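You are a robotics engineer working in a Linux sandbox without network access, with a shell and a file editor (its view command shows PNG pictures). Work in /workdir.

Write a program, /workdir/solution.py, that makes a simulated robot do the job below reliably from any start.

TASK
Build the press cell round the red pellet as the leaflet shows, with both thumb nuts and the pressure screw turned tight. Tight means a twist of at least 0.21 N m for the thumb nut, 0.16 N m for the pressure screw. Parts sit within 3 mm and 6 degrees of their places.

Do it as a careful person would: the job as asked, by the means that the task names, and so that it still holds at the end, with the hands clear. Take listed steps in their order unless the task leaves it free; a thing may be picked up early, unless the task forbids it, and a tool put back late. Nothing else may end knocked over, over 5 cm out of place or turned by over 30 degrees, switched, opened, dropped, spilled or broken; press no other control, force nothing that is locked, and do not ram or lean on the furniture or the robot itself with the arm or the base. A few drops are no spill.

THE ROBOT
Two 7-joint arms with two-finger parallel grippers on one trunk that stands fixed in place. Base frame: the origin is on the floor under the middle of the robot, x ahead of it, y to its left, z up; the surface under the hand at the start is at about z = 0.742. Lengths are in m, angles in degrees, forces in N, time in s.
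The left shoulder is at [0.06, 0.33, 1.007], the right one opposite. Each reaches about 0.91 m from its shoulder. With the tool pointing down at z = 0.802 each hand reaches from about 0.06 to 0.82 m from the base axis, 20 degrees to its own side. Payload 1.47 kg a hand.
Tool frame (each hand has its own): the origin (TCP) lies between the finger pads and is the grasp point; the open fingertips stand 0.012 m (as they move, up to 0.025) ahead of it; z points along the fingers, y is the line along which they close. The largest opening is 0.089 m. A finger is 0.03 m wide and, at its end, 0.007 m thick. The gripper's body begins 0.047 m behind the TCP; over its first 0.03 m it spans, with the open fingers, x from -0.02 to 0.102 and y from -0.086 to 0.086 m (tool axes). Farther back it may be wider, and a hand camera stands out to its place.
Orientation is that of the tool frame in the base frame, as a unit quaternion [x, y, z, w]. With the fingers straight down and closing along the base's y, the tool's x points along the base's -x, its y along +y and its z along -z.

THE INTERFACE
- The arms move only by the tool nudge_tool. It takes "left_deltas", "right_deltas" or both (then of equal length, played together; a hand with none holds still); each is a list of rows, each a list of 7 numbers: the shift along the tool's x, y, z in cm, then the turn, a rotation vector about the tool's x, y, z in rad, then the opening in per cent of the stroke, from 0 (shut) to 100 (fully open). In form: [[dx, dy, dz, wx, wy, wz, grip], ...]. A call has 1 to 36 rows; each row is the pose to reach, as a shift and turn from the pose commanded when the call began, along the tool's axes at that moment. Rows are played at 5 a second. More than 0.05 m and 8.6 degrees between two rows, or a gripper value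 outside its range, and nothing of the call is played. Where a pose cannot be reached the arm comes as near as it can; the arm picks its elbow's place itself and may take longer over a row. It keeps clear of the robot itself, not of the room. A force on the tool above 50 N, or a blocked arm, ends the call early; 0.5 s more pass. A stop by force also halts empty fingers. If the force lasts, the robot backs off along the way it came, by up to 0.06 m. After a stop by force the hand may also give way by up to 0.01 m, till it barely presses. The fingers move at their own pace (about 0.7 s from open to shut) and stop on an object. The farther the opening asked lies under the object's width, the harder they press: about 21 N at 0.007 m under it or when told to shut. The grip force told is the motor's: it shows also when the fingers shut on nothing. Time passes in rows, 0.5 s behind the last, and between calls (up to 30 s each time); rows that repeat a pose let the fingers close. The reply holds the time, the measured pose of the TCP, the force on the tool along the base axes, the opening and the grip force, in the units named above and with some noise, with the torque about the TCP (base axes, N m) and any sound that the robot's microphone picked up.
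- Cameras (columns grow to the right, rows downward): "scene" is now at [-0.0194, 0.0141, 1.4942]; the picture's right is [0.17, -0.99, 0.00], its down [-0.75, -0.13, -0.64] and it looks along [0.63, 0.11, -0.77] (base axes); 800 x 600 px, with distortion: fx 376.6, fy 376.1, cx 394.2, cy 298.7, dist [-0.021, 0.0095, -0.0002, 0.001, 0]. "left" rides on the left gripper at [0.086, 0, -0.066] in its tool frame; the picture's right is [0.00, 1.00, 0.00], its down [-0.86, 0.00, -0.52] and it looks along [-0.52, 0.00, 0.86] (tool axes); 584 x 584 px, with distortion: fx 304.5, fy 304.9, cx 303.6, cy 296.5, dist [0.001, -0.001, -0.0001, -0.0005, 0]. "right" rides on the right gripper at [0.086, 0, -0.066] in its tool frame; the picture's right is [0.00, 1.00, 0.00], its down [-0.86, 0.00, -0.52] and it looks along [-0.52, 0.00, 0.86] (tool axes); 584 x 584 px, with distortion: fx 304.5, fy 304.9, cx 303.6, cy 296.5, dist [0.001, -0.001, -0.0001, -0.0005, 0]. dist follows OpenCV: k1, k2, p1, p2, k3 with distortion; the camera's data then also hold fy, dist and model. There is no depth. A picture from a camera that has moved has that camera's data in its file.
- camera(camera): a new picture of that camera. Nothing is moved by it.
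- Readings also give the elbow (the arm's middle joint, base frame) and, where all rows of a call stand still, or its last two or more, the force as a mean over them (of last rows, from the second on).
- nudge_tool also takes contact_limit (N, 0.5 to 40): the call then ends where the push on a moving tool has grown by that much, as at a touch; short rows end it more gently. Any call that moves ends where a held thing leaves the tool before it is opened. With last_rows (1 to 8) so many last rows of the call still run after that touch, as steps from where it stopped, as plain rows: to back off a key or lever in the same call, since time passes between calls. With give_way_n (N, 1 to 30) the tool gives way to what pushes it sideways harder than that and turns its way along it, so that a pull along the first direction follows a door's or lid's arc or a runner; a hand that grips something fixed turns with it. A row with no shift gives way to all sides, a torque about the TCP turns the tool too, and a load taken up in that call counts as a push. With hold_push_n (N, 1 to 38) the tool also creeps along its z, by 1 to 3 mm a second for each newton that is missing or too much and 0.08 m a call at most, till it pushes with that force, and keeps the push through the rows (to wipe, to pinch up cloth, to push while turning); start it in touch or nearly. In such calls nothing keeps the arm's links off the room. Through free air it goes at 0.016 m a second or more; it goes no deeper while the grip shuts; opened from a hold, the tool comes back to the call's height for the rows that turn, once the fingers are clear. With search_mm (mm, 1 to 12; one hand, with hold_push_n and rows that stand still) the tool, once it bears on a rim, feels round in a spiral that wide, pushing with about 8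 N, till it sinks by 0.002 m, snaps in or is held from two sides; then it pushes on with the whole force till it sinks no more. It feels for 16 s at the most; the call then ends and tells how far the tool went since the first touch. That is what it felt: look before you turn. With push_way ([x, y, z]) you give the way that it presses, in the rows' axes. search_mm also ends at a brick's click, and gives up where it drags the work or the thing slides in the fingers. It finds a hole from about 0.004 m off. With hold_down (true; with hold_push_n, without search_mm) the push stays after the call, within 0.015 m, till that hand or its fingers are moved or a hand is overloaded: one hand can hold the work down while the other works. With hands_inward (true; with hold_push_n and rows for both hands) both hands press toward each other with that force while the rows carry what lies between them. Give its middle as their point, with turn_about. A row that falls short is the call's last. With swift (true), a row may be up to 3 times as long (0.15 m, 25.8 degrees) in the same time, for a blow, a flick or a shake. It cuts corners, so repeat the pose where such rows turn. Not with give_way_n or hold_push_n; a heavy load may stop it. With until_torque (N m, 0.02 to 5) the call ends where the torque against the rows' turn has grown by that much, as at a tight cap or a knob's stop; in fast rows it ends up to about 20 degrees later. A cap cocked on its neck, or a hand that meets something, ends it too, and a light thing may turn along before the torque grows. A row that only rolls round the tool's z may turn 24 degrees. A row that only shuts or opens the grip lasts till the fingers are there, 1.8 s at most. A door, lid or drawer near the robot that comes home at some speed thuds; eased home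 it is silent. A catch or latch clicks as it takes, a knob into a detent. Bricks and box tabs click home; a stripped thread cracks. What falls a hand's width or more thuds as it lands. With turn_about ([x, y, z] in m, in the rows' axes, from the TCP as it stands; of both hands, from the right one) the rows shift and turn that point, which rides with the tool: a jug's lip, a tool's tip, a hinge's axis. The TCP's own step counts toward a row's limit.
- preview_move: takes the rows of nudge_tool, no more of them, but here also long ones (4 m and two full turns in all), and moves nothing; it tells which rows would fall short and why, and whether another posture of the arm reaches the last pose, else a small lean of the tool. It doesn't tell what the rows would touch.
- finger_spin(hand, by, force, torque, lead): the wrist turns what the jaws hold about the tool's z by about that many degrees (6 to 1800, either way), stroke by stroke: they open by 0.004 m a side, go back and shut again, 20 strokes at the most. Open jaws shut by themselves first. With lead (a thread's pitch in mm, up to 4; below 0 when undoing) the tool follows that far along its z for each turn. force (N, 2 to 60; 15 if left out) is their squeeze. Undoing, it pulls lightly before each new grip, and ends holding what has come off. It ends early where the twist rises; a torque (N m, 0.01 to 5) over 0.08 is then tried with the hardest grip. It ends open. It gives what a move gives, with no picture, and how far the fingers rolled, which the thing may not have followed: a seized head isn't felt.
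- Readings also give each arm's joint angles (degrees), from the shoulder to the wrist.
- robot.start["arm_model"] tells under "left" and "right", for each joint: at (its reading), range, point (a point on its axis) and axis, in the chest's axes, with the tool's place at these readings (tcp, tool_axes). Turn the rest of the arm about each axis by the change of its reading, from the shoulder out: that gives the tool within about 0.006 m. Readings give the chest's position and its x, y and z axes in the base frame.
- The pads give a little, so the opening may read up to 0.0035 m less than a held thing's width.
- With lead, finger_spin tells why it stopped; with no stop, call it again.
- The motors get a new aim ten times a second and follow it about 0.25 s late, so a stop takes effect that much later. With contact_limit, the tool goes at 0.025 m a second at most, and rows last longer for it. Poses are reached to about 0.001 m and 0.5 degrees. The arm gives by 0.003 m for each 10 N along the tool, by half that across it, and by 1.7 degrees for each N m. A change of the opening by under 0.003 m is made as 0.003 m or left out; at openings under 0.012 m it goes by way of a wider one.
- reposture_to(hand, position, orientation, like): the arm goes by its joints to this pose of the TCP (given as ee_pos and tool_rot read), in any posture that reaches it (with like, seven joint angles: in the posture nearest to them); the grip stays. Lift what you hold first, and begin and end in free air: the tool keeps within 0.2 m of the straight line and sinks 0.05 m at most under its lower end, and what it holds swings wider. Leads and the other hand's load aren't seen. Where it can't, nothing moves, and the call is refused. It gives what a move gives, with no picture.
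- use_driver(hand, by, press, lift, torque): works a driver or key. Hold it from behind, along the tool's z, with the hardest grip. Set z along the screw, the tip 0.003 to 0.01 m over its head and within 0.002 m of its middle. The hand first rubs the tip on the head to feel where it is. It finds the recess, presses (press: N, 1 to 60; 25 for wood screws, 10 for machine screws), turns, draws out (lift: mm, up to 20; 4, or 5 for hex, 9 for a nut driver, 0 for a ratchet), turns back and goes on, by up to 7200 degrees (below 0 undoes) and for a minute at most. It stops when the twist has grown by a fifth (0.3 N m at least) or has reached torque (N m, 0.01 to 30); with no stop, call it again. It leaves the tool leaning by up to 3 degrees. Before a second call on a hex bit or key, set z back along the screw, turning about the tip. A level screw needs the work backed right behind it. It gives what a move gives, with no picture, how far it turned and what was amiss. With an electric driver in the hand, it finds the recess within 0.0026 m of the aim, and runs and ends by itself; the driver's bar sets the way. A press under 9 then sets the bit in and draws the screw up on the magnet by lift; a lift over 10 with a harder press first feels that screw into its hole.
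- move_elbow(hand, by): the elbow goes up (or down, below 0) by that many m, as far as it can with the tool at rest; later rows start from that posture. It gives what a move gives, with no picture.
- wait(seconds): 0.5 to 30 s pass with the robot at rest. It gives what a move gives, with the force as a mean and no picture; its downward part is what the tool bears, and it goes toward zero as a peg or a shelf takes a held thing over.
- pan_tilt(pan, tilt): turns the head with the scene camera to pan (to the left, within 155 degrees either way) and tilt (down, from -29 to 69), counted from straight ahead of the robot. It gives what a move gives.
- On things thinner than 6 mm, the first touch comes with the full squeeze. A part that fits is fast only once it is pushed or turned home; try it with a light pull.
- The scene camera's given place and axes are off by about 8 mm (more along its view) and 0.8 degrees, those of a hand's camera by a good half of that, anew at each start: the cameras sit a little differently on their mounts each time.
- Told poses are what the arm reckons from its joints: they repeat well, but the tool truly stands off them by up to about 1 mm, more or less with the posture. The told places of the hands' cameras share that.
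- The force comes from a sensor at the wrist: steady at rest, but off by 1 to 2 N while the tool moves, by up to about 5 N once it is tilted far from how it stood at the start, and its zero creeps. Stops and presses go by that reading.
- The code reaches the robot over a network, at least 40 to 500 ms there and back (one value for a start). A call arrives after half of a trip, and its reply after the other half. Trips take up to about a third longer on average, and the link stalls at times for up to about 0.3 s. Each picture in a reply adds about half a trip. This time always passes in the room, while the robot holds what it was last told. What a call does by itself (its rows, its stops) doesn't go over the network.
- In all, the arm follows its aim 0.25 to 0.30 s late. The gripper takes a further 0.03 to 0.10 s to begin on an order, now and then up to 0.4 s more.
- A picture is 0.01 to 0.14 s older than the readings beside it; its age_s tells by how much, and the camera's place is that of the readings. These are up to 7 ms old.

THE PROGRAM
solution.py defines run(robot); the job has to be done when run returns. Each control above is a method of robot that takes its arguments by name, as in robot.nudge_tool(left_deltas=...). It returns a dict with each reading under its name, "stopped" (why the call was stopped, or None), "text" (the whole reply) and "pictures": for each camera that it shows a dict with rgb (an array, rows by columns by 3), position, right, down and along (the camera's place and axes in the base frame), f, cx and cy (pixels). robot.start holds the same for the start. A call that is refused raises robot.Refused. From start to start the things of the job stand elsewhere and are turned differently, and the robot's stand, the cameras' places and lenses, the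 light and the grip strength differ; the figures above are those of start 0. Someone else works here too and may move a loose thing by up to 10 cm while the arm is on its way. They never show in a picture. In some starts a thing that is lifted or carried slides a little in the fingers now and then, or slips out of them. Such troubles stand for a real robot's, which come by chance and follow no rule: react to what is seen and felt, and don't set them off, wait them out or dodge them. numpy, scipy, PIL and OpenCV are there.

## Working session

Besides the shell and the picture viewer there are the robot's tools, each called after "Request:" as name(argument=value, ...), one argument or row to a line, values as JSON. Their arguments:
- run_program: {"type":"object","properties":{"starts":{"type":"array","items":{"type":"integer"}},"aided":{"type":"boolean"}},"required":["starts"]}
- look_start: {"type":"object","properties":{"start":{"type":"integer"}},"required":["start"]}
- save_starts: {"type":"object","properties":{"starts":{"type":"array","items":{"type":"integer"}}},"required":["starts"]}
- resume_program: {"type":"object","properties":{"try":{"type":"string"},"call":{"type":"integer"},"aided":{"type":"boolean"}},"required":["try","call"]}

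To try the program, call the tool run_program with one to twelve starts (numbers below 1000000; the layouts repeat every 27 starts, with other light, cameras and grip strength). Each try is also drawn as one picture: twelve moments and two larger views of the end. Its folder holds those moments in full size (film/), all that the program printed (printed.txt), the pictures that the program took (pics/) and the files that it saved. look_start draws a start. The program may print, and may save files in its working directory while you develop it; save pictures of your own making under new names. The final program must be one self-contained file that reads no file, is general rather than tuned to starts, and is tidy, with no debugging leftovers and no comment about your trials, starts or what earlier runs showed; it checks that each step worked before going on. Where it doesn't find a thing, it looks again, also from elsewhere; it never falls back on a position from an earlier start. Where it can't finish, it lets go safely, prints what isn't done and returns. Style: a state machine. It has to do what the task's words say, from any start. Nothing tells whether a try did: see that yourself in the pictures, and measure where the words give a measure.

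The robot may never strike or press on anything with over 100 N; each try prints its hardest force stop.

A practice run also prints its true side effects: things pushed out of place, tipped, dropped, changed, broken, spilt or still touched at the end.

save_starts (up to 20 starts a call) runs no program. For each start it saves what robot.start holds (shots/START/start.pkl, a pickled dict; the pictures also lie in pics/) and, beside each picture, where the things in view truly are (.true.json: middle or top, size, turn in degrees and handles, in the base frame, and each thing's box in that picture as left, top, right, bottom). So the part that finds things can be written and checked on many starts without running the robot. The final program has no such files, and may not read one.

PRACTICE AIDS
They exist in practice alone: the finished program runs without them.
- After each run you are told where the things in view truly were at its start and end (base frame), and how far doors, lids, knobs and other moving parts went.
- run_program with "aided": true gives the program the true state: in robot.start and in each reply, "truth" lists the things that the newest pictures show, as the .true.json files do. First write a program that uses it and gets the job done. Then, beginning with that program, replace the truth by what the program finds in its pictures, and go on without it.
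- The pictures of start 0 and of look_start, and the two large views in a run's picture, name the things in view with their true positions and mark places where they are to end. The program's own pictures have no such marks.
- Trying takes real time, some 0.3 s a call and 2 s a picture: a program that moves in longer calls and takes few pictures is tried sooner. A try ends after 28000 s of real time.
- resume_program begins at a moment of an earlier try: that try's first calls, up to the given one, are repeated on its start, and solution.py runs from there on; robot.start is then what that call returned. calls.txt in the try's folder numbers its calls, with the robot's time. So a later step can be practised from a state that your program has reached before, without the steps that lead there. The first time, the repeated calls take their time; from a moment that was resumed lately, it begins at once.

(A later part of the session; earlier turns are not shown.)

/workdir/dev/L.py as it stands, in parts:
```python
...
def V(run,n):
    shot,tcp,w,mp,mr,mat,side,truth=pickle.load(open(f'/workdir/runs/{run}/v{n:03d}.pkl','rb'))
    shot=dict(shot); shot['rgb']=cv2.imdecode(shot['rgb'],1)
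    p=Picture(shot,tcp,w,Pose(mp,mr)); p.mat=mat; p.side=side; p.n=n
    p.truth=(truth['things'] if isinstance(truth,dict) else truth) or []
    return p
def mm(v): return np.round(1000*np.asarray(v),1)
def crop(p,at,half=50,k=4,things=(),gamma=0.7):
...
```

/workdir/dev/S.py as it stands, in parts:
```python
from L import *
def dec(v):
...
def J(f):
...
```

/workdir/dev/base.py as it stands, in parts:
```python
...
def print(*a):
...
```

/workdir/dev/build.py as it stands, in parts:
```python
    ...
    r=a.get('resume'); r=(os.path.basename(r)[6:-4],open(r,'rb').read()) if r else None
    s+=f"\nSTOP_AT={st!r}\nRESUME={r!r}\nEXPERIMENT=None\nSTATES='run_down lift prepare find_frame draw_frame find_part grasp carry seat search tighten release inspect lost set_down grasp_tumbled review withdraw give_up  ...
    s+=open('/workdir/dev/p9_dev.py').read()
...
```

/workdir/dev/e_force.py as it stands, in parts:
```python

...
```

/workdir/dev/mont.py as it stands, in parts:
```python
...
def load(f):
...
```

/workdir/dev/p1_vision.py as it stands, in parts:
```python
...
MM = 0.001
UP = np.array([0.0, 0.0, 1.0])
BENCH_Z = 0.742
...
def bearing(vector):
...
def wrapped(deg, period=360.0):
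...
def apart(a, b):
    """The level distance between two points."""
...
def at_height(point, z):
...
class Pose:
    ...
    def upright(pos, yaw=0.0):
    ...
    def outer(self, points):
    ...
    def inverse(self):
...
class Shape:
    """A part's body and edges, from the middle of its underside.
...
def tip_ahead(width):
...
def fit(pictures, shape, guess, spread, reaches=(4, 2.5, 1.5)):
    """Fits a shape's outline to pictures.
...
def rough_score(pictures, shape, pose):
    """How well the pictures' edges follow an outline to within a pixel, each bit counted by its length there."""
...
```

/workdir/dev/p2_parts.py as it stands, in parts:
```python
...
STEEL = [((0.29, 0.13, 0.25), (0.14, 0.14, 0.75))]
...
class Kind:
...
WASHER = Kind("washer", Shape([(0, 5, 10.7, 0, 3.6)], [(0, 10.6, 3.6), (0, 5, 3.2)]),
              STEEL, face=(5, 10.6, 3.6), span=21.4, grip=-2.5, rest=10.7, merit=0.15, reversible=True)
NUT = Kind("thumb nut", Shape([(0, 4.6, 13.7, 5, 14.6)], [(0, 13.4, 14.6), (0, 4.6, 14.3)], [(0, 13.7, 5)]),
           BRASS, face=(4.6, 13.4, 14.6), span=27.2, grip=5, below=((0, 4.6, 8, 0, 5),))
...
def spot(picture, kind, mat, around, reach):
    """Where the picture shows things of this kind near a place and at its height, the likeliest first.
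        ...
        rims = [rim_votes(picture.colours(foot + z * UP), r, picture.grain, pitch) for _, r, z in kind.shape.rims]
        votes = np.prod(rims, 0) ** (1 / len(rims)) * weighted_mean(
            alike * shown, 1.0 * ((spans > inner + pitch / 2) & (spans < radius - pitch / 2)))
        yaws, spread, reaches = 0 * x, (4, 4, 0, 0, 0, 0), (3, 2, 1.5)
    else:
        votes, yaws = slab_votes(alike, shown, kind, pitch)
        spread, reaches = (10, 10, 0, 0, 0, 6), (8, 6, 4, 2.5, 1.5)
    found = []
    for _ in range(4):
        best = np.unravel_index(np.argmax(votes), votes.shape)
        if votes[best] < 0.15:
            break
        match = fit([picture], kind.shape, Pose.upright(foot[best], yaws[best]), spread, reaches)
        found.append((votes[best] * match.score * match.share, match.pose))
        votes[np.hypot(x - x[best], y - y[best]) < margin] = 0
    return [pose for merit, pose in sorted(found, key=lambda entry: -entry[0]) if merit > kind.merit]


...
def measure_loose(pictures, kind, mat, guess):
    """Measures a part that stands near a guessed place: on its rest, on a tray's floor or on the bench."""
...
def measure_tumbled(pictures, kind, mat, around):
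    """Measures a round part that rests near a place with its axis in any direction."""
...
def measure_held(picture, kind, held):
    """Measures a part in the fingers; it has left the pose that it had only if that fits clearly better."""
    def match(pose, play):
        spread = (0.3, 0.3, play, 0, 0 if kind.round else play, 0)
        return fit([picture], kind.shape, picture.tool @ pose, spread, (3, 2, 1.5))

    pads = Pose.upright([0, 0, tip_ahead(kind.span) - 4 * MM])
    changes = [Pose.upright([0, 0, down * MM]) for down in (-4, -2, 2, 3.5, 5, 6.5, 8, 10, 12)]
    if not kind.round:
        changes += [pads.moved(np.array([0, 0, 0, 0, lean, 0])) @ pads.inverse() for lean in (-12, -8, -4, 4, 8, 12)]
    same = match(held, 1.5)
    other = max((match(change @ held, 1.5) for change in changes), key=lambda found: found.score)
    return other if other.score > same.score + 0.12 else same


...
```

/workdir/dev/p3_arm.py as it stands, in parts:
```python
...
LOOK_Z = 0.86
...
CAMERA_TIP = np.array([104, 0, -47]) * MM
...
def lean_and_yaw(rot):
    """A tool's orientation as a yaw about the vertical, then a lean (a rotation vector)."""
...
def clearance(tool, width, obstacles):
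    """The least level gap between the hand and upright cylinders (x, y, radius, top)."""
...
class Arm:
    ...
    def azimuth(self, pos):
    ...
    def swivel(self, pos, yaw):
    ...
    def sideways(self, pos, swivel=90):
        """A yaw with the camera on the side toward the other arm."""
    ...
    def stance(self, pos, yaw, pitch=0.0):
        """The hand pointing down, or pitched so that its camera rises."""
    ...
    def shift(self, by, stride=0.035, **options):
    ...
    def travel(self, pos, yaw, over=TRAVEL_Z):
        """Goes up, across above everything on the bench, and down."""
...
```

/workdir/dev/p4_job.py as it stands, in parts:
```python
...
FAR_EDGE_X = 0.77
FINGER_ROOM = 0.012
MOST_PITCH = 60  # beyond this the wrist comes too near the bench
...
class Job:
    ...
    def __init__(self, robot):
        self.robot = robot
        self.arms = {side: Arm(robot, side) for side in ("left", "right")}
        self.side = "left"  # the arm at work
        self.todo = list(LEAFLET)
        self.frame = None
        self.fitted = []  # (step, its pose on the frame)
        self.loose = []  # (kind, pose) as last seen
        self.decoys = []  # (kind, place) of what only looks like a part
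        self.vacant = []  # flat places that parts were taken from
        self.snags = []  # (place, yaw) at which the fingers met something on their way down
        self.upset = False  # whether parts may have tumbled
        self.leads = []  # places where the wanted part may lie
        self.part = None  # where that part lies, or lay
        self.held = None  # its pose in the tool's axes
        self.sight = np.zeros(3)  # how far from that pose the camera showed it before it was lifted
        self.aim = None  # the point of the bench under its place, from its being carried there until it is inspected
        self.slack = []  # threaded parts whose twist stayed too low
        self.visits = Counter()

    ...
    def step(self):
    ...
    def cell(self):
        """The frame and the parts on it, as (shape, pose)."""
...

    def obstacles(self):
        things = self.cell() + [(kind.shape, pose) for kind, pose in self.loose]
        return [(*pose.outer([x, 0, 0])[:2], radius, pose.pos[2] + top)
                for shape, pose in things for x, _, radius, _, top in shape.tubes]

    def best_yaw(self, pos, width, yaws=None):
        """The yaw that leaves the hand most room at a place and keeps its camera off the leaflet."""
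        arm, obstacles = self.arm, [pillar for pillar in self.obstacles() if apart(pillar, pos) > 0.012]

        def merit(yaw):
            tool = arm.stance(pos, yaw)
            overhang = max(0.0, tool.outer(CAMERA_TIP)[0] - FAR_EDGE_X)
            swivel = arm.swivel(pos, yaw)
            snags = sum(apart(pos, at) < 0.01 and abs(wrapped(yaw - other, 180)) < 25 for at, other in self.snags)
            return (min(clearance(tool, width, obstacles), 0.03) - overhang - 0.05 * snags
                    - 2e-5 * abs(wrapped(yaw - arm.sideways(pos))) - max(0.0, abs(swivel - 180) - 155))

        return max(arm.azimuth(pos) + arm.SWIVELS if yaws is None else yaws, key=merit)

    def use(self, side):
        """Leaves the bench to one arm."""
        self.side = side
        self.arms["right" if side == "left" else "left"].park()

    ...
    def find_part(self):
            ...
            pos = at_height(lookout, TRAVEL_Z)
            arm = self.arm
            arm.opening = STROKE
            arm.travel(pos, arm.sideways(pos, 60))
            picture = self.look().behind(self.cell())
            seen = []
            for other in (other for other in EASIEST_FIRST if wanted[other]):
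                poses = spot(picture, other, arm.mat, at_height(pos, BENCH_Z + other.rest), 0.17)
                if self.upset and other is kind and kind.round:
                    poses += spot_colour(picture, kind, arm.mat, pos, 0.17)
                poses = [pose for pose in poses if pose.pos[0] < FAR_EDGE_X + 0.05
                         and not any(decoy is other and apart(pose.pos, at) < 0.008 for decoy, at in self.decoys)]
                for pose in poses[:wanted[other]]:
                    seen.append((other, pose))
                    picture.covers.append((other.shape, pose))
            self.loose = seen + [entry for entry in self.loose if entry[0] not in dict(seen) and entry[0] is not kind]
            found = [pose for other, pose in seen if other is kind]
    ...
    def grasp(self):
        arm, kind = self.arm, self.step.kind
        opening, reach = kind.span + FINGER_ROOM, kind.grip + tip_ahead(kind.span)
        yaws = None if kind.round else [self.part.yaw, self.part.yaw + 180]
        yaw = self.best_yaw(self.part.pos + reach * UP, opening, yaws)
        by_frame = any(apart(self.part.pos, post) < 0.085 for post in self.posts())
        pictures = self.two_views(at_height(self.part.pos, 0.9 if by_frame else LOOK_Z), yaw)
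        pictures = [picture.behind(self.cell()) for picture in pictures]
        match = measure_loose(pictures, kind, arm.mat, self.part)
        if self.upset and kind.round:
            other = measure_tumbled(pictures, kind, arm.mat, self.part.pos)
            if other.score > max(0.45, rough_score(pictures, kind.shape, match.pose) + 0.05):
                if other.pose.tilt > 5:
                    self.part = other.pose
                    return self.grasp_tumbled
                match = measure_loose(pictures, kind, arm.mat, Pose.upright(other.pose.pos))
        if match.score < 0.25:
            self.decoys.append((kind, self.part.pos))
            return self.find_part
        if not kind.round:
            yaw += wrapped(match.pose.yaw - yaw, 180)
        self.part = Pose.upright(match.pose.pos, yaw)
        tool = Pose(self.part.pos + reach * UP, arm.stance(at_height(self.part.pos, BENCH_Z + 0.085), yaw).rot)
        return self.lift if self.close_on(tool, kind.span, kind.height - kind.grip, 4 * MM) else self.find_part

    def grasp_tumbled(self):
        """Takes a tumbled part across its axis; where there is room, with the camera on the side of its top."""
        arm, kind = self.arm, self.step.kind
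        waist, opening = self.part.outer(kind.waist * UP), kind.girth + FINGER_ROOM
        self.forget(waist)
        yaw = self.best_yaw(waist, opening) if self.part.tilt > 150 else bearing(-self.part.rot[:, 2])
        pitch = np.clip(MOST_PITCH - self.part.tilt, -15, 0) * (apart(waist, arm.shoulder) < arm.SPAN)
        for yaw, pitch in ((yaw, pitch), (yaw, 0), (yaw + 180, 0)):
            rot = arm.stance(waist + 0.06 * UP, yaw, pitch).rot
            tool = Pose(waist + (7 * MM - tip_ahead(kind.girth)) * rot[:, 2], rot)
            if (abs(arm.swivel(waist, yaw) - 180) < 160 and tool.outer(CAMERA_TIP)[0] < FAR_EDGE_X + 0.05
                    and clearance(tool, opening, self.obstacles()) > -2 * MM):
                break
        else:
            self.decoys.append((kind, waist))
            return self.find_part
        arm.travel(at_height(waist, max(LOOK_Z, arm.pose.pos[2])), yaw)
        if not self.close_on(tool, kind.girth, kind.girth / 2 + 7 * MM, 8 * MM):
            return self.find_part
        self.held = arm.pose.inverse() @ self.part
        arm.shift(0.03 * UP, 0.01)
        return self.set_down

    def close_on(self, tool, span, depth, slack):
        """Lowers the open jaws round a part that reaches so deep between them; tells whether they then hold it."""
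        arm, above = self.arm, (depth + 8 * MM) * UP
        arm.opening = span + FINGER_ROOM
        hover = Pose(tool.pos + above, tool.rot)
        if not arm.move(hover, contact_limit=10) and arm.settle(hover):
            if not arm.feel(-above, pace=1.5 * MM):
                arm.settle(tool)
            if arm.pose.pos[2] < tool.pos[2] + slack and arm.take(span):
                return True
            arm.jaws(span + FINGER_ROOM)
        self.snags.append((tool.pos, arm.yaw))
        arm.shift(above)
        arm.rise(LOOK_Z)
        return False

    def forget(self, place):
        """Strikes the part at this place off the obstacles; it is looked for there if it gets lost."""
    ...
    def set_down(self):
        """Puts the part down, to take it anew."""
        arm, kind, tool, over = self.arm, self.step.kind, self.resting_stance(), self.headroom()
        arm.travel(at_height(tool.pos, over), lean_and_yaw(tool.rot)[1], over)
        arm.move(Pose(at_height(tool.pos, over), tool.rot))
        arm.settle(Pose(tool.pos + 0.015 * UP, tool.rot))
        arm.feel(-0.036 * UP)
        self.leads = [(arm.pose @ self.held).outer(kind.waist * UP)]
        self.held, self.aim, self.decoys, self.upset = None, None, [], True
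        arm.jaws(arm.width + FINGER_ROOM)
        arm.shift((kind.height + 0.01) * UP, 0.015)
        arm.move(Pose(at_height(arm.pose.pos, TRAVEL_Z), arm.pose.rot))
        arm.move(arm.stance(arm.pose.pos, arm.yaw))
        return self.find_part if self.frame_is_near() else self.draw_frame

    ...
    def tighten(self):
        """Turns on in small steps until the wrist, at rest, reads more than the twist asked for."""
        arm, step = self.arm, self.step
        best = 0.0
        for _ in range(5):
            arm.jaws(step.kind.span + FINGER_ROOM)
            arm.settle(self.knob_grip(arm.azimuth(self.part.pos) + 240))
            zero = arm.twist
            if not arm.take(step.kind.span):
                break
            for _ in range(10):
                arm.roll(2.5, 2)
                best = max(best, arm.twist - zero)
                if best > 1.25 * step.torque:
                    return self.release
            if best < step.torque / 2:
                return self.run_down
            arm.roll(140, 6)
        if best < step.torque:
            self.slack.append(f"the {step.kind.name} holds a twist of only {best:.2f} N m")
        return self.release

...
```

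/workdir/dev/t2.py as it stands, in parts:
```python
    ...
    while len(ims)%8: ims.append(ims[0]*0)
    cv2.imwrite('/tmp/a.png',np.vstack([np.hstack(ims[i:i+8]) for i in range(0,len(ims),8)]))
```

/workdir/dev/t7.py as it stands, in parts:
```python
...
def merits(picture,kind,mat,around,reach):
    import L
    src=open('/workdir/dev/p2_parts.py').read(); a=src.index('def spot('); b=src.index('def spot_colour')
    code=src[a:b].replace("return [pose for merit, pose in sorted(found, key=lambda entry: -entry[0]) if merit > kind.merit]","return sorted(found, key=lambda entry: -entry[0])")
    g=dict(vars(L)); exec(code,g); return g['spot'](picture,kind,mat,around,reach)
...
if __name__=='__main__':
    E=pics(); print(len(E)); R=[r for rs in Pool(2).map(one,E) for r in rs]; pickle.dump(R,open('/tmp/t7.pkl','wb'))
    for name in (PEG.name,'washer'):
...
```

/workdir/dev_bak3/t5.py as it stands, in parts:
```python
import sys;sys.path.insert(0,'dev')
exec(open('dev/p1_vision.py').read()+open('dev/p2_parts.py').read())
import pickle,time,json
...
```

```bash
cd /workdir/dev && python3 - <<'E'
from L import *
R=pickle.load(open('/tmp/t7.pkl','rb'))
W=sorted([r for r in R if r[0]=='washer' and r[1]=='none' and r[2]>0.15],key=lambda r:-r[2])
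P=sorted([r for r in R if r[0]!='washer' and r[2]>0.25],key=lambda r:-r[2])
for r in W:
    q=[x[2] for x in R if x[0]!='washer' and x[3]==r[3] and np.hypot(*np.subtract(x[4],r[4]))<8]
    print(r[2],q,end=' | ')
def tile(rs):
    ims=[]
    for r in rs:
        im=crop(V(*r[3]),[r[4][0]/1000,r[4][1]/1000,0.754],half=22,k=2); cv2.putText(im,'%.2f'%r[2],(2,12),0,0.45,(0,0,255),1); ims.append(im)
    while len(ims)%16: ims.append(ims[0]*0)
    return np.vstack([np.hstack(ims[i:i+16]) for i in range(0,len(ims),16)])
low=sorted([r for r in R if r[0]=='washer' and r[1]!='none'],key=lambda r:r[2])[:16]
cv2.imwrite('/tmp/a.png',np.vstack([tile(W),np.zeros((10,1408,3),np.uint8),tile(P),np.zeros((10,1408,3),np.uint8),tile(low)]))
E
```

```text
0.89 [0.28] | 0.79 [0.36] | 0.78 [0.63] | 0.77 [0.65] | 0.74 [0.65] | 0.73 [0.64] | 0.73 [0.6] | 0.73 [0.62] | 0.68 [0.6] | 0.67 [0.69] | 0.61 [0.61] | 0.61 [0.56] | 0.6 [0.39] | 0.59 [0.53] | 0.57 [0.5] | 0.57 [0.54] | 0.57 [0.52] | 0.56 [0.67] | 0.54 [0.73] | 0.52 [0.56] | 0.5 [0.5] | 0.48 [0.52] | 0.47 [0.5] | 0.44 [0.4] | 0.43 [0.4] | 0.42 [0.47] | 0.42 [0.44] | 0.4 [0.57] | 0.39 [0.35] | 0.39 [0.35] | 0.38 [0.56] | 0.37 [0.35] | 0.36 [0.46] | 0.35 [0.31] | 0.29 [0.22] | 0.24 [0.34] | 0.22 [0.32] | 0.22 [0.18] | 0.21 [0.25] | 0.16 [] | 
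```

View /tmp/a.png

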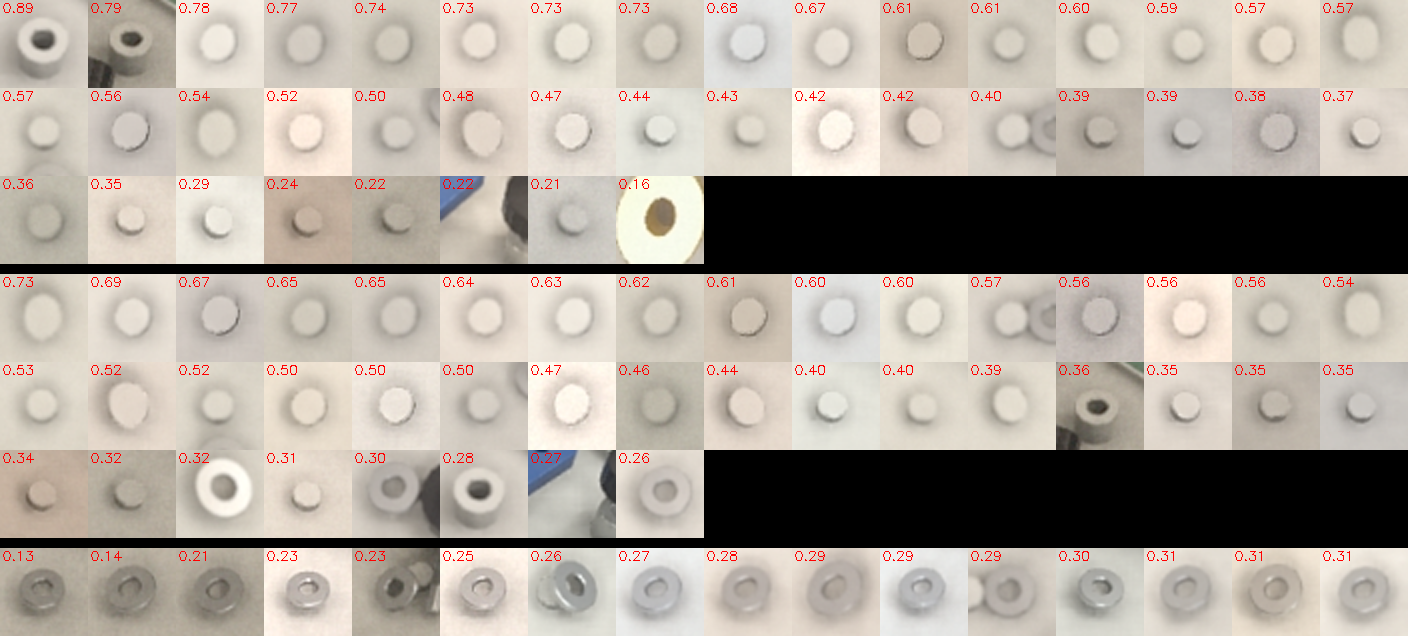

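```bash
cd /workdir/dev && cat > t8.py <<'E'
from L import *
from multiprocessing import Pool
cv2.setNumThreads(1)
PEG = Kind("washer's peg", Shape([(0, 0, 7, 0, 7)], [(0, 6.8, 7)], [(0, 7, 0)]), STEEL, face=(0, 6.8, 7), span=14, grip=0, merit=0.0)
def pics():
    out=[]
    for f in sorted(glob.glob('/workdir/runs/02[0-9]*/log.txt')):
        L=open(f).read().split('\n')
        for i,l in enumerate(L):
            if l.startswith('GRASP washer'):
                ns=[int(x.split()[1]) for x in L[i:i+16] if x.startswith('    pic')][:2]
                if len(ns)==2 and ns[1]==ns[0]+1: out.append((f.split('/')[3],ns))
    return out
def one(e):
    ps=[V(e[0],n) for n in e[1]]; p=ps[1]; c=p.tool.pos; tr=[t for t in p.truth if 'washer' in t['name'] and t['centre'][2]<0.8]; res=[]
    cands=[(Pose.upright(at_height(c,BENCH_Z+WASHER.rest)))]+[q for q in spot(p,WASHER,p.mat,at_height(c,BENCH_Z+WASHER.rest),0.08) if apart(q.pos,c)>0.015]
    for k,g in enumerate(cands):
        t=[t for t in tr if apart(t['centre'],g.pos)<0.009]
        w=('on' if t[0]['centre'][2]>0.7535 else 'floor' if t[0]['tilt']%180<5 or t[0]['tilt']>175 else 'lean') if t else 'none'
        m=measure_loose(ps,WASHER,p.mat,g); q=measure_loose(ps,PEG,p.mat,Pose(g.pos-0.007*UP,g.rot))
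        res.append((w,k>0,round(m.score,2),round(q.score,2)))
    return res
if __name__=='__main__':
    E=pics(); print(len(E)); R=[r for rs in Pool(2).map(one,E) for r in rs]
    for w in ('on','floor','lean','none'):
      for k in (False,True):
        v=sorted(r[2:] for r in R if r[0]==w and r[1]==k); print(w,k,len(v),v[:14] if w!='none' else v[::-1][:40])
E
time python3 t8.py
```

```text
83
on False 55 [(0.54, 0.18), (0.58, 0.14), (0.59, 0.07), (0.59, 0.09), (0.64, 0.15), (0.64, 0.24), (0.65, 0.15), (0.65, 0.16), (0.65, 0.21), (0.67, 0.24), (0.71, 0.11), (0.72, 0.24), (0.73, 0.12), (0.73, 0.2)]
on True 32 [(0.41, 0.02), (0.47, 0.14), (0.49, 0.17), (0.5, 0.11), (0.51, 0.08), (0.51, 0.15), (0.52, 0.06), (0.52, 0.06), (0.53, 0.08), (0.53, 0.1), (0.57, 0.08), (0.58, 0.15), (0.59, 0.02), (0.59, 0.06)]
floor False 10 [(0.37, 0.15), (0.59, 0.23), (0.73, 0.14), (0.74, 0.2), (0.74, 0.24), (0.75, 0.17), (0.75, 0.17), (0.91, 0.29), (0.93, 0.2), (0.95, 0.25)]
floor True 17 [(0.27, 0.13), (0.51, 0.06), (0.56, 0.05), (0.6, 0.26), (0.63, 0.26), (0.65, 0.22), (0.65, 0.3), (0.68, -0.04), (0.74, 0.04), (0.75, 0.17), (0.8, 0.17), (0.81, 0.24), (0.85, 0.31), (0.9, 0.21)]
lean False 2 [(0.67, 0.22), (0.74, 0.32)]
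lean True 2 [(0.35, 0.04), (0.49, 0.07)]
none False 16 [(0.93, 0.18), (0.5, 0.43), (0.49, 0.56), (0.45, 0.58), (0.42, 0.59), (0.42, 0.51), (0.37, 0.39), (0.28, 0.5), (0.23, 0.38), (0.22, 0.41), (0.21, 0.12), (0.18, 0.42), (0.18, -0.02), (-0.11, -0.08), (-0.19, -0.2), (-0.25, -0.25)]
none True 58 [(0.6, 0.59), (0.59, 0.7), (0.56, 0.66), (0.53, 0.69), (0.53, 0.6), (0.52, 0.69), (0.52, 0.65), (0.52, 0.64), (0.52, 0.64), (0.51, 0.62), (0.5, 0.69), (0.5, 0.65), (0.49, 0.7), (0.49, 0.63), (0.49, 0.54), (0.47, 0.67), (0.46, 0.74), (0.45, 0.67), (0.45, 0.67), (0.45, 0.08), (0.45, 0.05), (0.44, 0.78), (0.43, 0.48), (0.42, 0.69), (0.42, 0.04), (0.41, 0.71), (0.39, 0.56), (0.39, 0.51), (0.38, 0.56), (0.38, 0.55), (0.38, 0.51), (0.37, 0.54), (0.36, 0.63), (0.35, 0.49), (0.35, 0.1), (0.35, 0.1), (0.33, 0.64), (0.33, 0.56), (0.33, 0.1), (0.33, 0.1)]
real	0m9.809s
user	0m17.224s
sys	0m0.985s
```

```bash
cd /workdir && python3 - <<'E'
def sub(p,a,b):
    s=open(p).read(); assert s.count(a)==1,(p,a,s.count(a)); open(p,'w').write(s.replace(a,b))
def between(p,a,b,new):
    s=open(p).read(); i=s.index(a); j=s.index(b,i); open(p,'w').write(s[:i]+new+s[j:])
P1,P2,P3,P4='dev/p1_vision.py','dev/p2_parts.py','dev/p3_arm.py','dev/p4_job.py'
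sub(P2,"rest=10.7, merit=0.15, reversible=True)\n","rest=10.7, merit=0.1, reversible=True)\nPEG = Shape([(0, 0, 7, -7, 0)], [(0, 6.8, 0)], [(0, 7, -7)])  # what a washer lies ready on\n")
sub(P2,"    for _ in range(4):\n        best","    for _ in range(5):\n        best")
between(P4,"    def obstacles(self):","    def use(self, side):",'''    def obstacles(self):
        things = self.cell() + [(kind.shape, pose) for kind, pose in self.loose]
        things += [(PEG, Pose.upright(at_height(at, BENCH_Z + kind.rest))) for kind, at in self.decoys]
        return [(*pose.outer([x, 0, 0])[:2], radius, pose.pos[2] + top)
                for shape, pose in things for x, _, radius, _, top in shape.tubes]

    def room(self, tool, width):
        """How free the hand stands at a pose: of things beside it, of the leaflet and of the wrist's stop."""
        gap = clearance(tool, width, [pillar for pillar in self.obstacles() if apart(pillar, tool.pos) > 0.012])
        overhang = max(0.0, tool.outer(CAMERA_TIP)[0] - FAR_EDGE_X)
        overturn = max(0.0, abs(self.arm.swivel(tool.pos, lean_and_yaw(tool.rot)[1]) - 180) - 155)
        snags = sum(np.prod(np.diag(snag.rot.T @ tool.rot) ** [0, 4, 20])
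                    for snag in self.snags if apart(snag.pos, tool.pos) < 0.012)
        return min(gap, 0.03) - overhang - overturn - 0.05 * snags

    def best_yaw(self, pos, width, yaws=None):
        arm = self.arm
        return max(arm.azimuth(pos) + arm.SWIVELS if yaws is None else yaws,
                   key=lambda yaw: self.room(arm.stance(pos, yaw), width) - 2e-5 * abs(wrapped(yaw - arm.sideways(pos))))

''')
sub(P4,"self.snags = []  # (place, yaw) at which the fingers met something on their way down","self.snags = []  # poses of the tool at which it failed to take the wanted part")
sub(P4,"self.snags.append((tool.pos, arm.yaw))","self.snags.append(tool)")
sub(P4,"        self.leads = []\n        return self.find_part","        self.leads, self.snags = [], []\n        return self.find_part")
sub(P4,"if self.upset and other is kind and kind.round:","if self.upset and other is kind and kind.round and kind.tints is not STEEL:")
between(P4,"        if self.upset and kind.round:\n            other","        if not kind.round:\n            yaw += wrapped(match",'''        if kind is WASHER and fit(pictures, PEG, self.part, (4, 4, 4, 0, 0, 0)).score > max(0.3, 0.7 * match.score):
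            return self.dismiss
        if self.upset and kind.round:
            other = measure_tumbled(pictures, kind, arm.mat, self.part.pos)
            margin = 0.03 if kind is WASHER and other.pose.tilt > 14 else 0.15
            if other.score > match.score + margin and rough_score(pictures, kind.solid, other.pose) > 0.45:
                if other.pose.tilt > 5:
                    self.part = other.pose
                    return self.grasp_tumbled
                match = measure_loose(pictures, kind, arm.mat, Pose.upright(other.pose.pos))
        if match.score < 0.25:
            return self.dismiss
''')
between(P4,"    def grasp_tumbled(self):","    def close_on(",'''    def dismiss(self):
        """Notes that what was looked at is not the wanted part."""
        self.decoys.append((self.step.kind, self.part.pos))
        return self.find_part

    def grasp_tumbled(self):
        """Takes a tumbled part across its axis; where there is room, with the camera on the side of its top."""
        arm, kind, inverted = self.arm, self.step.kind, self.part.tilt > 150
        waist, opening = self.part.outer(kind.waist * UP), kind.girth + FINGER_ROOM
        self.forget(waist)
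        along = bearing(-self.part.rot[:, 2])
        forward = np.clip(MOST_PITCH - self.part.tilt, -15, 0) * (apart(waist, arm.shoulder) < arm.SPAN)
        choices = []
        for yaw, pitch in product(arm.azimuth(waist) + arm.SWIVELS if inverted else (along, along + 180), (forward, 0)):
            rot = arm.stance(waist + 0.06 * UP, yaw, pitch).rot
            tool = Pose(waist + (7 * MM - tip_ahead(kind.girth)) * rot[:, 2], rot)
            bias = 1e-4 * abs(wrapped(yaw - arm.sideways(waist))) / 5 if inverted else 0.02 * (yaw != along)
            choices.append((min(self.room(tool, opening), 0.01) - bias - 1e-4 * pitch, yaw, tool))
        _, yaw, tool = max(choices, key=lambda choice: choice[0])
        arm.travel(at_height(waist, max(LOOK_Z, arm.pose.pos[2])), yaw)
        if not self.close_on(tool, kind.girth, kind.girth / 2 + 7 * MM, (12 if inverted else 8) * MM):
            return self.find_part
        self.held = arm.pose.inverse() @ self.part
        arm.shift(0.03 * UP, 0.01)
        return self.set_down

'''.replace("1e-4 * abs(wrapped(yaw - arm.sideways(waist))) / 5","2e-5 * abs(wrapped(yaw - arm.sideways(waist)))"))
sub(P4,"self.held, self.aim, self.decoys, self.upset = None, None, [], True","self.held, self.aim, self.upset = None, None, True")
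E
cd dev; python3 - <<'E'
from S import *
for f in ['025_start29/s0352_grasp_tumbled.pkl']+[g[14:] for g in sorted(glob.glob('/workdir/runs/025_start28/s*_grasp_tumbled.pkl'))[5:]]:
    self=J(f); arm,kind=self.arm,self.step.kind; self.snags=[]
    arm.travel=lambda *a: None; out=[]
    def co(tool,*a):
        out.append('sw%.0f p%.0f gap%.0f'%(arm.swivel(tool.pos,lean_and_yaw(tool.rot)[1]),np.linalg.norm(lean_and_yaw(tool.rot)[0]),1000*self.room(tool,kind.girth+0.012))); self.snags.append(tool); return False
    self.close_on=co; t0=time.time()
    for i in range(4): self.grasp_tumbled()
    print(kind.name,mm(self.part.pos),round(self.part.tilt),out,round((time.time()-t0)/4,2))
E
```

```text
brass plunger [568.2 355.8 774.3] 180 ['sw57 p15 gap6', 'sw234 p15 gap1', 'sw123 p15 gap-15', 'sw330 p15 gap-20'] 0.12
brass plunger [541.8 269.  756.9] 89 ['sw179 p15 gap30', 'sw179 p0 gap5', 'sw179 p15 gap-45', 'sw179 p0 gap-70'] 0.0
brass plunger [566.5 319.1 752.2] 69 ['sw178 p9 gap19', 'sw178 p0 gap-21', 'sw178 p9 gap-71', 'sw178 p0 gap-111'] 0.0
brass plunger [567.1 316.6 774.4] 180 ['sw91 p15 gap30', 'sw48 p15 gap11', 'sw138 p15 gap10', 'sw204 p15 gap11'] 0.11
brass plunger [546.  263.  752.1] 75 ['sw177 p15 gap30', 'sw177 p0 gap5', 'sw177 p15 gap-45', 'sw177 p0 gap-70'] 0.0
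washer [774.7 -31.6 750.8] 97 ['sw334 p16 gap30', 'sw334 p16 gap-20', 'sw334 p16 gap-70', 'sw334 p16 gap-120'] 0.01
washer [ 796.3 -215.6  743.9] 66 ['sw30 p8 gap30', 'sw30 p8 gap-20', 'sw30 p8 gap-70', 'sw30 p8 gap-120'] 0.01
washer [ 748.2 -101.1  750.1] 74 ['sw164 p3 gap-47', 'sw164 p3 gap-97', 'sw164 p3 gap-147', 'sw164 p3 gap-197'] 0.0
thumb nut [672.5 -46.2 756.3] 98 ['sw135 p0 gap20', 'sw135 p0 gap-30', 'sw135 p0 gap-80', 'sw135 p0 gap-130'] 0.0
pressure screw [ 669.1 -340.2  744.1] 70 ['sw260 p10 gap30', 'sw260 p0 gap-7', 'sw80 p10 gap-22', 'sw260 p10 gap-72'] 0.0
pressure screw [ 568.  -196.9  749.8] 35 ['sw254 p0 gap30', 'sw254 p0 gap-20', 'sw254 p0 gap-70', 'sw254 p0 gap-120'] 0.0
pressure screw [ 596.7 -171.3  760.2] 90 ['sw180 p15 gap30', 'sw180 p0 gap5', 'sw180 p15 gap-45', 'sw180 p0 gap-70'] 0.0
pressure screw [ 595.6 -207.8  747.2] 69 ['sw288 p9 gap30', 'sw289 p0 gap-8', 'sw109 p9 gap-25', 'sw288 p9 gap-75'] 0.0
pressure screw [ 612.9 -181.8  746.6] 69 ['sw191 p9 gap30', 'sw191 p0 gap-9', 'sw191 p9 gap-59', 'sw191 p0 gap-99'] 0.0
pressure screw [ 566.5 -197.6  750.4] 34 ['sw251 p0 gap30', 'sw251 p0 gap-20', 'sw251 p0 gap-70', 'sw251 p0 gap-120'] 0.0
pressure screw [ 597.2 -166.2  760.5] 90 ['sw171 p15 gap30', 'sw170 p0 gap5', 'sw171 p15 gap-45', 'sw170 p0 gap-70'] 0.0
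pressure screw [ 596.5 -207.6  745.9] 68 ['sw294 p8 gap30', 'sw114 p8 gap9', 'sw294 p8 gap-41', 'sw114 p8 gap-61'] 0.0
pressure screw [ 611.7 -150.1  745.9] 69 ['sw234 p9 gap30', 'sw54 p9 gap10', 'sw234 p9 gap-40', 'sw54 p9 gap-59'] 0.0
```

```bash
cd /workdir && sed -i "s/regrip'.split()/regrip dismiss'.split()/" dev/build.py && python3 dev/build.py exp=dev/e_force.py && cat > dev/tl.sh <<'E'
#!/bin/bash
# tl.sh run : the story of the tumbled parts
awk '/^FORCED|^LOST/{on=1} /^CARRY/{if(on&&!skip){print; on=0}} on' runs/$1/log.txt | grep -E "^FORCED|^GRASP_T|^SET_DOWN|TUMBLED|^DISM|^LIFT|^CARRY|^GIVE|force on|blocked|short|Trace|Error" | sed -E 's/^(GRASP_TUMBLED|SET_DOWN|LIFT|DISMISS).* (c[0-9]+) t.*/>\1 \2/; s/^  TUMBLED [a-z ]*\[([0-9]+), [0-9]+\] \[.*\] tilt ([0-9]+) toward (-?[0-9]+) score ([-0-9.]+) true \(?\[?([-0-9]*)(.0)?,? ?([-0-9]*)[^]]*\]?,? ?([0-9]*)\)?/  p\1 tilt \2 (\8 at \5,\7) s\4/' | tr '\n' '@' | sed 's/@>/ >/g' | tr '@' '\n' | cut -c1-${2:-175}
E
```

```text
(no output)
```

Request:
run_program(
  starts=[27,29,30],
  aided=true,
)

```text
start 27: the program ran to its end; ended at 810 s after 425 calls; force stops 0; side effects: none; picture: runs/026_start27/film.png
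truly, at the start (base frame, m): press cell frame middle [0.574, 0.082, 0.809], turned 172.0 degrees; white insulator middle [0.57, 0.316, 0.753], turned -88.0 degrees; steel anvil middle [0.63, 0.379, 0.759], turned -88.0 degrees; beige sleeve middle [0.572, 0.254, 0.763], turned -88.0 degrees; blue jacket middle [0.692, 0.381, 0.758], turned -88.0 degrees; red pellet middle [0.632, 0.317, 0.751], turned -88.0 degrees; brass plunger middle [0.696, 0.257, 0.761], turned -88.0 degrees; black insulator middle [0.568, 0.378, 0.753], turned -88.0 degrees; blue bridge middle [0.71, -0.175, 0.755], turned -91.0 degrees; thick washer middle [0.649, -0.112, 0.755], turned -91.0 degrees; thick washer middle [0.648, -0.174, 0.755], turned -91.0 degrees; thumb nut middle [0.591, -0.111, 0.753], turned 89.0 degrees; thumb nut middle [0.59, -0.173, 0.753], turned 89.0 degrees; pressure screw middle [0.647, -0.236, 0.771], turned 89.0 degrees; white clamp tray middle [0.65, -0.174, 0.753], turned -91.0 degrees; grey piston tray middle [0.632, 0.317, 0.75], turned -88.0 degrees
truly, at the end (base frame, m): press cell frame middle [0.492, 0.04, 0.809], turned -152.0 degrees; white insulator middle [0.491, 0.04, 0.761], turned -108.0 degrees; beige sleeve middle [0.492, 0.041, 0.792], turned -99.0 degrees; blue jacket middle [0.492, 0.041, 0.791], turned -155.0 degrees; brass plunger middle [0.76, 0.151, 0.753], turned 178.0 degrees; black insulator middle [0.568, 0.378, 0.753], turned -88.0 degrees; blue bridge middle [0.71, -0.175, 0.755], turned -91.0 degrees; thick washer middle [0.649, -0.112, 0.755], turned -91.0 degrees; thick washer middle [0.648, -0.174, 0.755], turned -91.0 degrees; thumb nut middle [0.591, -0.111, 0.753], turned 89.0 degrees; thumb nut middle [0.59,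 -0.173, 0.753], turned 89.0 degrees; pressure screw middle [0.647, -0.236, 0.771], turned 89.0 degrees; grey piston tray middle [0.632, 0.317, 0.75], turned -88.0 degrees; towel middle [0.575, 0.632, 0.759], its own corners [[0.536, 0.56, 0.743], [0.499, 0.655, 0.743], [0.546, 0.778, 0.743], [0.709, 0.601, 0.743]], 34% lying open; blue lab t-shirt middle [0.486, -0.721, 0.781], its own corners (two of the hem, then the upper outer ends) [[0.622, -0.765, 0.742], [0.485, -0.739, 0.741], [0.572, -0.644, 0.743], [0.555, -0.8, 0.741]], the middle of its top edge [0.346, -0.712, 0.749], 13% lying open; white clamp tray middle [0.65, -0.174, 0.753], turned -91.0 degrees
Stopped: no progress in 'find_part'
Not done: brass plunger, black insulator, blue bridge, washer, washer, thumb nut, thumb nut, pressure screw

start 29: the program ran to its end; ended at 3584 s after 1101 calls; force stops 0; side effects: pc nut1 is still touched; picture: runs/026_start29/film.png
truly, at the start (base frame, m): press cell frame middle [0.563, 0.029, 0.809], turned -2.0 degrees; white insulator middle [0.584, 0.31, 0.753], turned -85.0 degrees; steel anvil middle [0.64, 0.377, 0.759], turned -85.0 degrees; beige sleeve middle [0.589, 0.248, 0.763], turned -85.0 degrees; blue jacket middle [0.701, 0.383, 0.758], turned -85.0 degrees; red pellet middle [0.645, 0.316, 0.751], turned -85.0 degrees; brass plunger middle [0.713, 0.26, 0.761], turned -85.0 degrees; black insulator middle [0.578, 0.372, 0.753], turned -85.0 degrees; blue bridge middle [0.695, -0.16, 0.755], turned -91.0 degrees; thick washer middle [0.634, -0.097, 0.755], turned -91.0 degrees; thick washer middle [0.633, -0.159, 0.755], turned -91.0 degrees; thumb nut middle [0.576, -0.096, 0.753], turned 89.0 degrees; thumb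 nut middle [0.575, -0.158, 0.753], turned 89.0 degrees; pressure screw middle [0.632, -0.221, 0.771], turned 89.0 degrees; white clamp tray middle [0.635, -0.159, 0.753], turned -91.0 degrees; grey piston tray middle [0.645, 0.316, 0.75], turned -85.0 degrees
truly, at the end (base frame, m): press cell frame middle [0.497, 0.014, 0.809], turned 9.0 degrees; white insulator middle [0.497, 0.014, 0.761], turned -128.0 degrees; beige sleeve middle [0.496, 0.014, 0.792], turned -115.0 degrees; blue jacket middle [0.496, 0.015, 0.791], turned -129.0 degrees; black insulator middle [0.496, 0.015, 0.832], turned -128.0 degrees; blue bridge middle [0.497, 0.014, 0.857], turned 10.0 degrees; thick washer middle [0.566, 0.025, 0.862], turned -162.0 degrees; thumb nut middle [0.428, 0.002, 0.871], turned -38.0 degrees; thumb nut middle [0.431, -0.42, 0.946], turned -86.0 degrees; pressure screw middle [0.631, -0.219, 0.771], turned 89.0 degrees; grey piston tray middle [0.645, 0.316, 0.75], turned -85.0 degrees; towel middle [0.575, 0.632, 0.759], its own corners [[0.536, 0.56, 0.743], [0.499, 0.655, 0.743], [0.546, 0.778, 0.743], [0.709, 0.601, 0.743]], 34% lying open; blue lab t-shirt middle [0.486, -0.721, 0.781], its own corners (two of the hem, then the upper outer ends) [[0.622, -0.765, 0.742], [0.485, -0.739, 0.741], [0.572, -0.644, 0.743], [0.555, -0.8, 0.741]], the middle of its top edge [0.346, -0.712, 0.749], 13% lying open; white clamp tray middle [0.634, -0.157, 0.753], turned -91.0 degrees
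Stopped: no progress in 'run_down'
Not done: thumb nut, pressure screw

start 30: the program ran to its end; ended at 1334 s after 731 calls; force stops 0; side effects: none; picture: runs/026_start30/film.png
truly, at the start (base frame, m): press cell frame middle [0.57, 0.079, 0.809], turned -19.0 degrees; white insulator middle [0.587, 0.361, 0.753], turned -94.0 degrees; steel anvil middle [0.653, 0.418, 0.759], turned -94.0 degrees; beige sleeve middle [0.582, 0.299, 0.763], turned -94.0 degrees; blue jacket middle [0.715, 0.413, 0.758], turned -94.0 degrees; red pellet middle [0.648, 0.356, 0.751], turned -94.0 degrees; brass plunger middle [0.705, 0.29, 0.761], turned -94.0 degrees; black insulator middle [0.591, 0.423, 0.753], turned -94.0 degrees; blue bridge middle [0.705, -0.12, 0.755], turned -90.0 degrees; thick washer middle [0.643, -0.058, 0.755], turned -90.0 degrees; thick washer middle [0.643, -0.12, 0.755], turned -90.0 degrees; thumb nut middle [0.585, -0.058, 0.753], turned 90.0 degrees; thumb nut middle [0.585, -0.12, 0.753], turned 90.0 degrees; pressure screw middle [0.643, -0.182, 0.771], turned 90.0 degrees; white clamp tray middle [0.645, -0.12, 0.753], turned -90.0 degrees
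truly, at the end (base frame, m): press cell frame middle [0.494, 0.037, 0.809], turned 24.0 degrees; white insulator middle [0.494, 0.038, 0.761], turned -114.0 degrees; beige sleeve middle [0.494, 0.037, 0.792], turned -114.0 degrees; blue jacket middle [0.494, 0.037, 0.791], turned -124.0 degrees; black insulator middle [0.493, 0.037, 0.832], turned -136.0 degrees; blue bridge middle [0.495, 0.037, 0.857], turned -156.0 degrees; thick washer middle [0.558, 0.066, 0.862], turned 37.0 degrees; thick washer middle [0.529, -0.151, 0.752], turned -75.0 degrees; thumb nut middle [0.597, -0.056, 0.753], turned 88.0 degrees; thumb nut middle [0.596, -0.118, 0.753], turned 88.0 degrees; pressure screw middle [0.651, -0.185, 0.771], turned 88.0 degrees; blue lab t-shirt middle [0.486, -0.671, 0.781], its own corners (two of the hem, then the upper outer ends) [[0.622, -0.715, 0.742], [0.485, -0.689, 0.741], [0.572, -0.594, 0.743], [0.555, -0.75, 0.741]], the middle of its top edge [0.346, -0.662, 0.749], 13% lying open; grey piston tray middle [0.651, 0.356, 0.75], turned -94.0 degrees; towel middle [0.575, 0.682, 0.759], its own corners [[0.536, 0.61, 0.743], [0.499, 0.705, 0.743], [0.546, 0.828, 0.743], [0.709, 0.651, 0.743]], 34% lying open; white clamp tray middle [0.655, -0.125, 0.753], turned -92.0 degrees
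Stopped: no progress in 'find_part'
Not done: washer, thumb nut, thumb nut, pressure screw
```

```bash
cd /workdir && for s in 27 29 30; do echo == $s; dev/tl.sh 026_start$s; done
```

```text
== 27
FORCED drop brass plunger 51 39
  p68 tilt 70 (70 at 760,151) s0.36 >GRASP_TUMBLED c257
  p71 tilt 69 (70 at 760,151) s0.40 >GRASP_TUMBLED c271
  p74 tilt 70 (70 at 760,151) s0.39 >GRASP_TUMBLED c284
  p77 tilt 69 (70 at 760,151) s0.40 >GRASP_TUMBLED c297
  p80 tilt 70 (70 at 760,151) s0.39 >GRASP_TUMBLED c312
  p83 tilt 69 (70 at 760,151) s0.39 >GRASP_TUMBLED c327
  p86 tilt 70 (70 at 760,151) s0.36 >GRASP_TUMBLED c343
  p89 tilt 69 (70 at 760,151) s0.37 >GRASP_TUMBLED c359
  p92 tilt 69 (70 at 760,151) s0.38 >GRASP_TUMBLED c375
  p95 tilt 69 (70 at 760,151) s0.39 >GRASP_TUMBLED c389
  p98 tilt 69 (70 at 760,151) s0.39 >GRASP_TUMBLED c403
  p101 tilt 69 (70 at 760,151) s0.36 >GRASP_TUMBLED c416
GIVE_UP brass plunger c423 t804 no progress in 'find_part'
== 29
FORCED drop brass plunger 92 35
  p64 tilt 72 (70 at 743,173) s0.25 >GRASP_TUMBLED c243 >SET_DOWN c252
  p67 tilt 1 (0 at 577,310) s0.80 >LIFT c274
FORCED drop brass plunger 34 14
  p71 tilt 1 (0 at 578,299) s0.77 >LIFT c295
CARRY brass plunger c297 t498
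FORCED drop washer 63 43
  p102 tilt 9 (0 at 633,-159) s0.78 >LIFT c416
CARRY washer c418 t703
FORCED drop washer 80 -18
  p115 tilt 21 (22 at 626,-82) s0.90 >GRASP_TUMBLED c461
  p118 tilt 25 (22 at 626,-82) s0.79 >GRASP_TUMBLED c474
  p121 tilt 22 (22 at 626,-82) s0.80 >GRASP_TUMBLED c487
  p124 tilt 24 (22 at 626,-82) s0.78 >GRASP_TUMBLED c502
  p127 tilt 24 (22 at 626,-82) s0.78 >GRASP_TUMBLED c516
  p130 tilt 26 (22 at 626,-82) s0.79 >GRASP_TUMBLED c530
  p133 tilt 22 (22 at 626,-82) s0.78 >GRASP_TUMBLED c543
  p136 tilt 21 (22 at 626,-82) s0.76 >GRASP_TUMBLED c558 >SET_DOWN c569
  p139 tilt 12 (0 at 696,-162) s0.72 >LIFT c590
CARRY washer c592 t1027
FORCED drop thumb nut 54 51
  p152 tilt 2 (0 at 571,-127) s0.74 >LIFT c643
FORCED drop thumb nut 24 47
  p156 tilt 2 (0 at 571,-98) s0.77 >LIFT c665
CARRY thumb nut c667 t1172
FORCED drop thumb nut 95 50
  p169 tilt 5 (6 at 547,-134) s0.75 >LIFT c728
FORCED drop thumb nut 31 46
  p173 tilt 9 (180 at 558,-69) s0.75 >LIFT c747
CARRY thumb nut c749 t1466
== 30
FORCED drop brass plunger 61 22
  p65 tilt 180 (180 at 692,338) s0.66 >GRASP_TUMBLED c242 >SET_DOWN c250
  p68 tilt 69 (70 at 566,300) s0.35 >GRASP_TUMBLED c267 >SET_DOWN c276
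  p71 tilt 1 (0 at 580,299) s0.79 >LIFT c299
FORCED drop brass plunger 25 -14
  p75 tilt 70 (70 at 573,211) s0.32 >GRASP_TUMBLED c314 >SET_DOWN c322
  p78 tilt 1 (0 at 581,299) s0.78 >LIFT c343
CARRY brass plunger c345 t631
FORCED drop washer 54 11
  p109 tilt 33 (31 at 639,-113) s0.87 >GRASP_TUMBLED c456 >SET_DOWN c465
  p112 tilt 11 (0 at 644,-59) s0.69 >LIFT c488
CARRY washer c490 t910
FORCED drop washer 94 32
  p126 tilt 7 (0 at 704,-106) s0.46 >LIFT c545
CARRY washer c547 t1012
  p137 tilt 91 (90 at 529,-151) s0.16 >DISMISS c573
  p147 tilt 34 (90 at 529,-151) s0.35 >GRASP_TUMBLED c595
  p150 tilt 47 (90 at 529,-151) s0.34 >GRASP_TUMBLED c614 >DISMISS c631 >DISMISS c638 >DISMISS c667 >DISMISS c674
  p180 tilt 28 (90 at 529,-151) s0.41 >GRASP_TUMBLED c694 >DISMISS c729
GIVE_UP washer c729 t1327 no progress in 'find_part'
```

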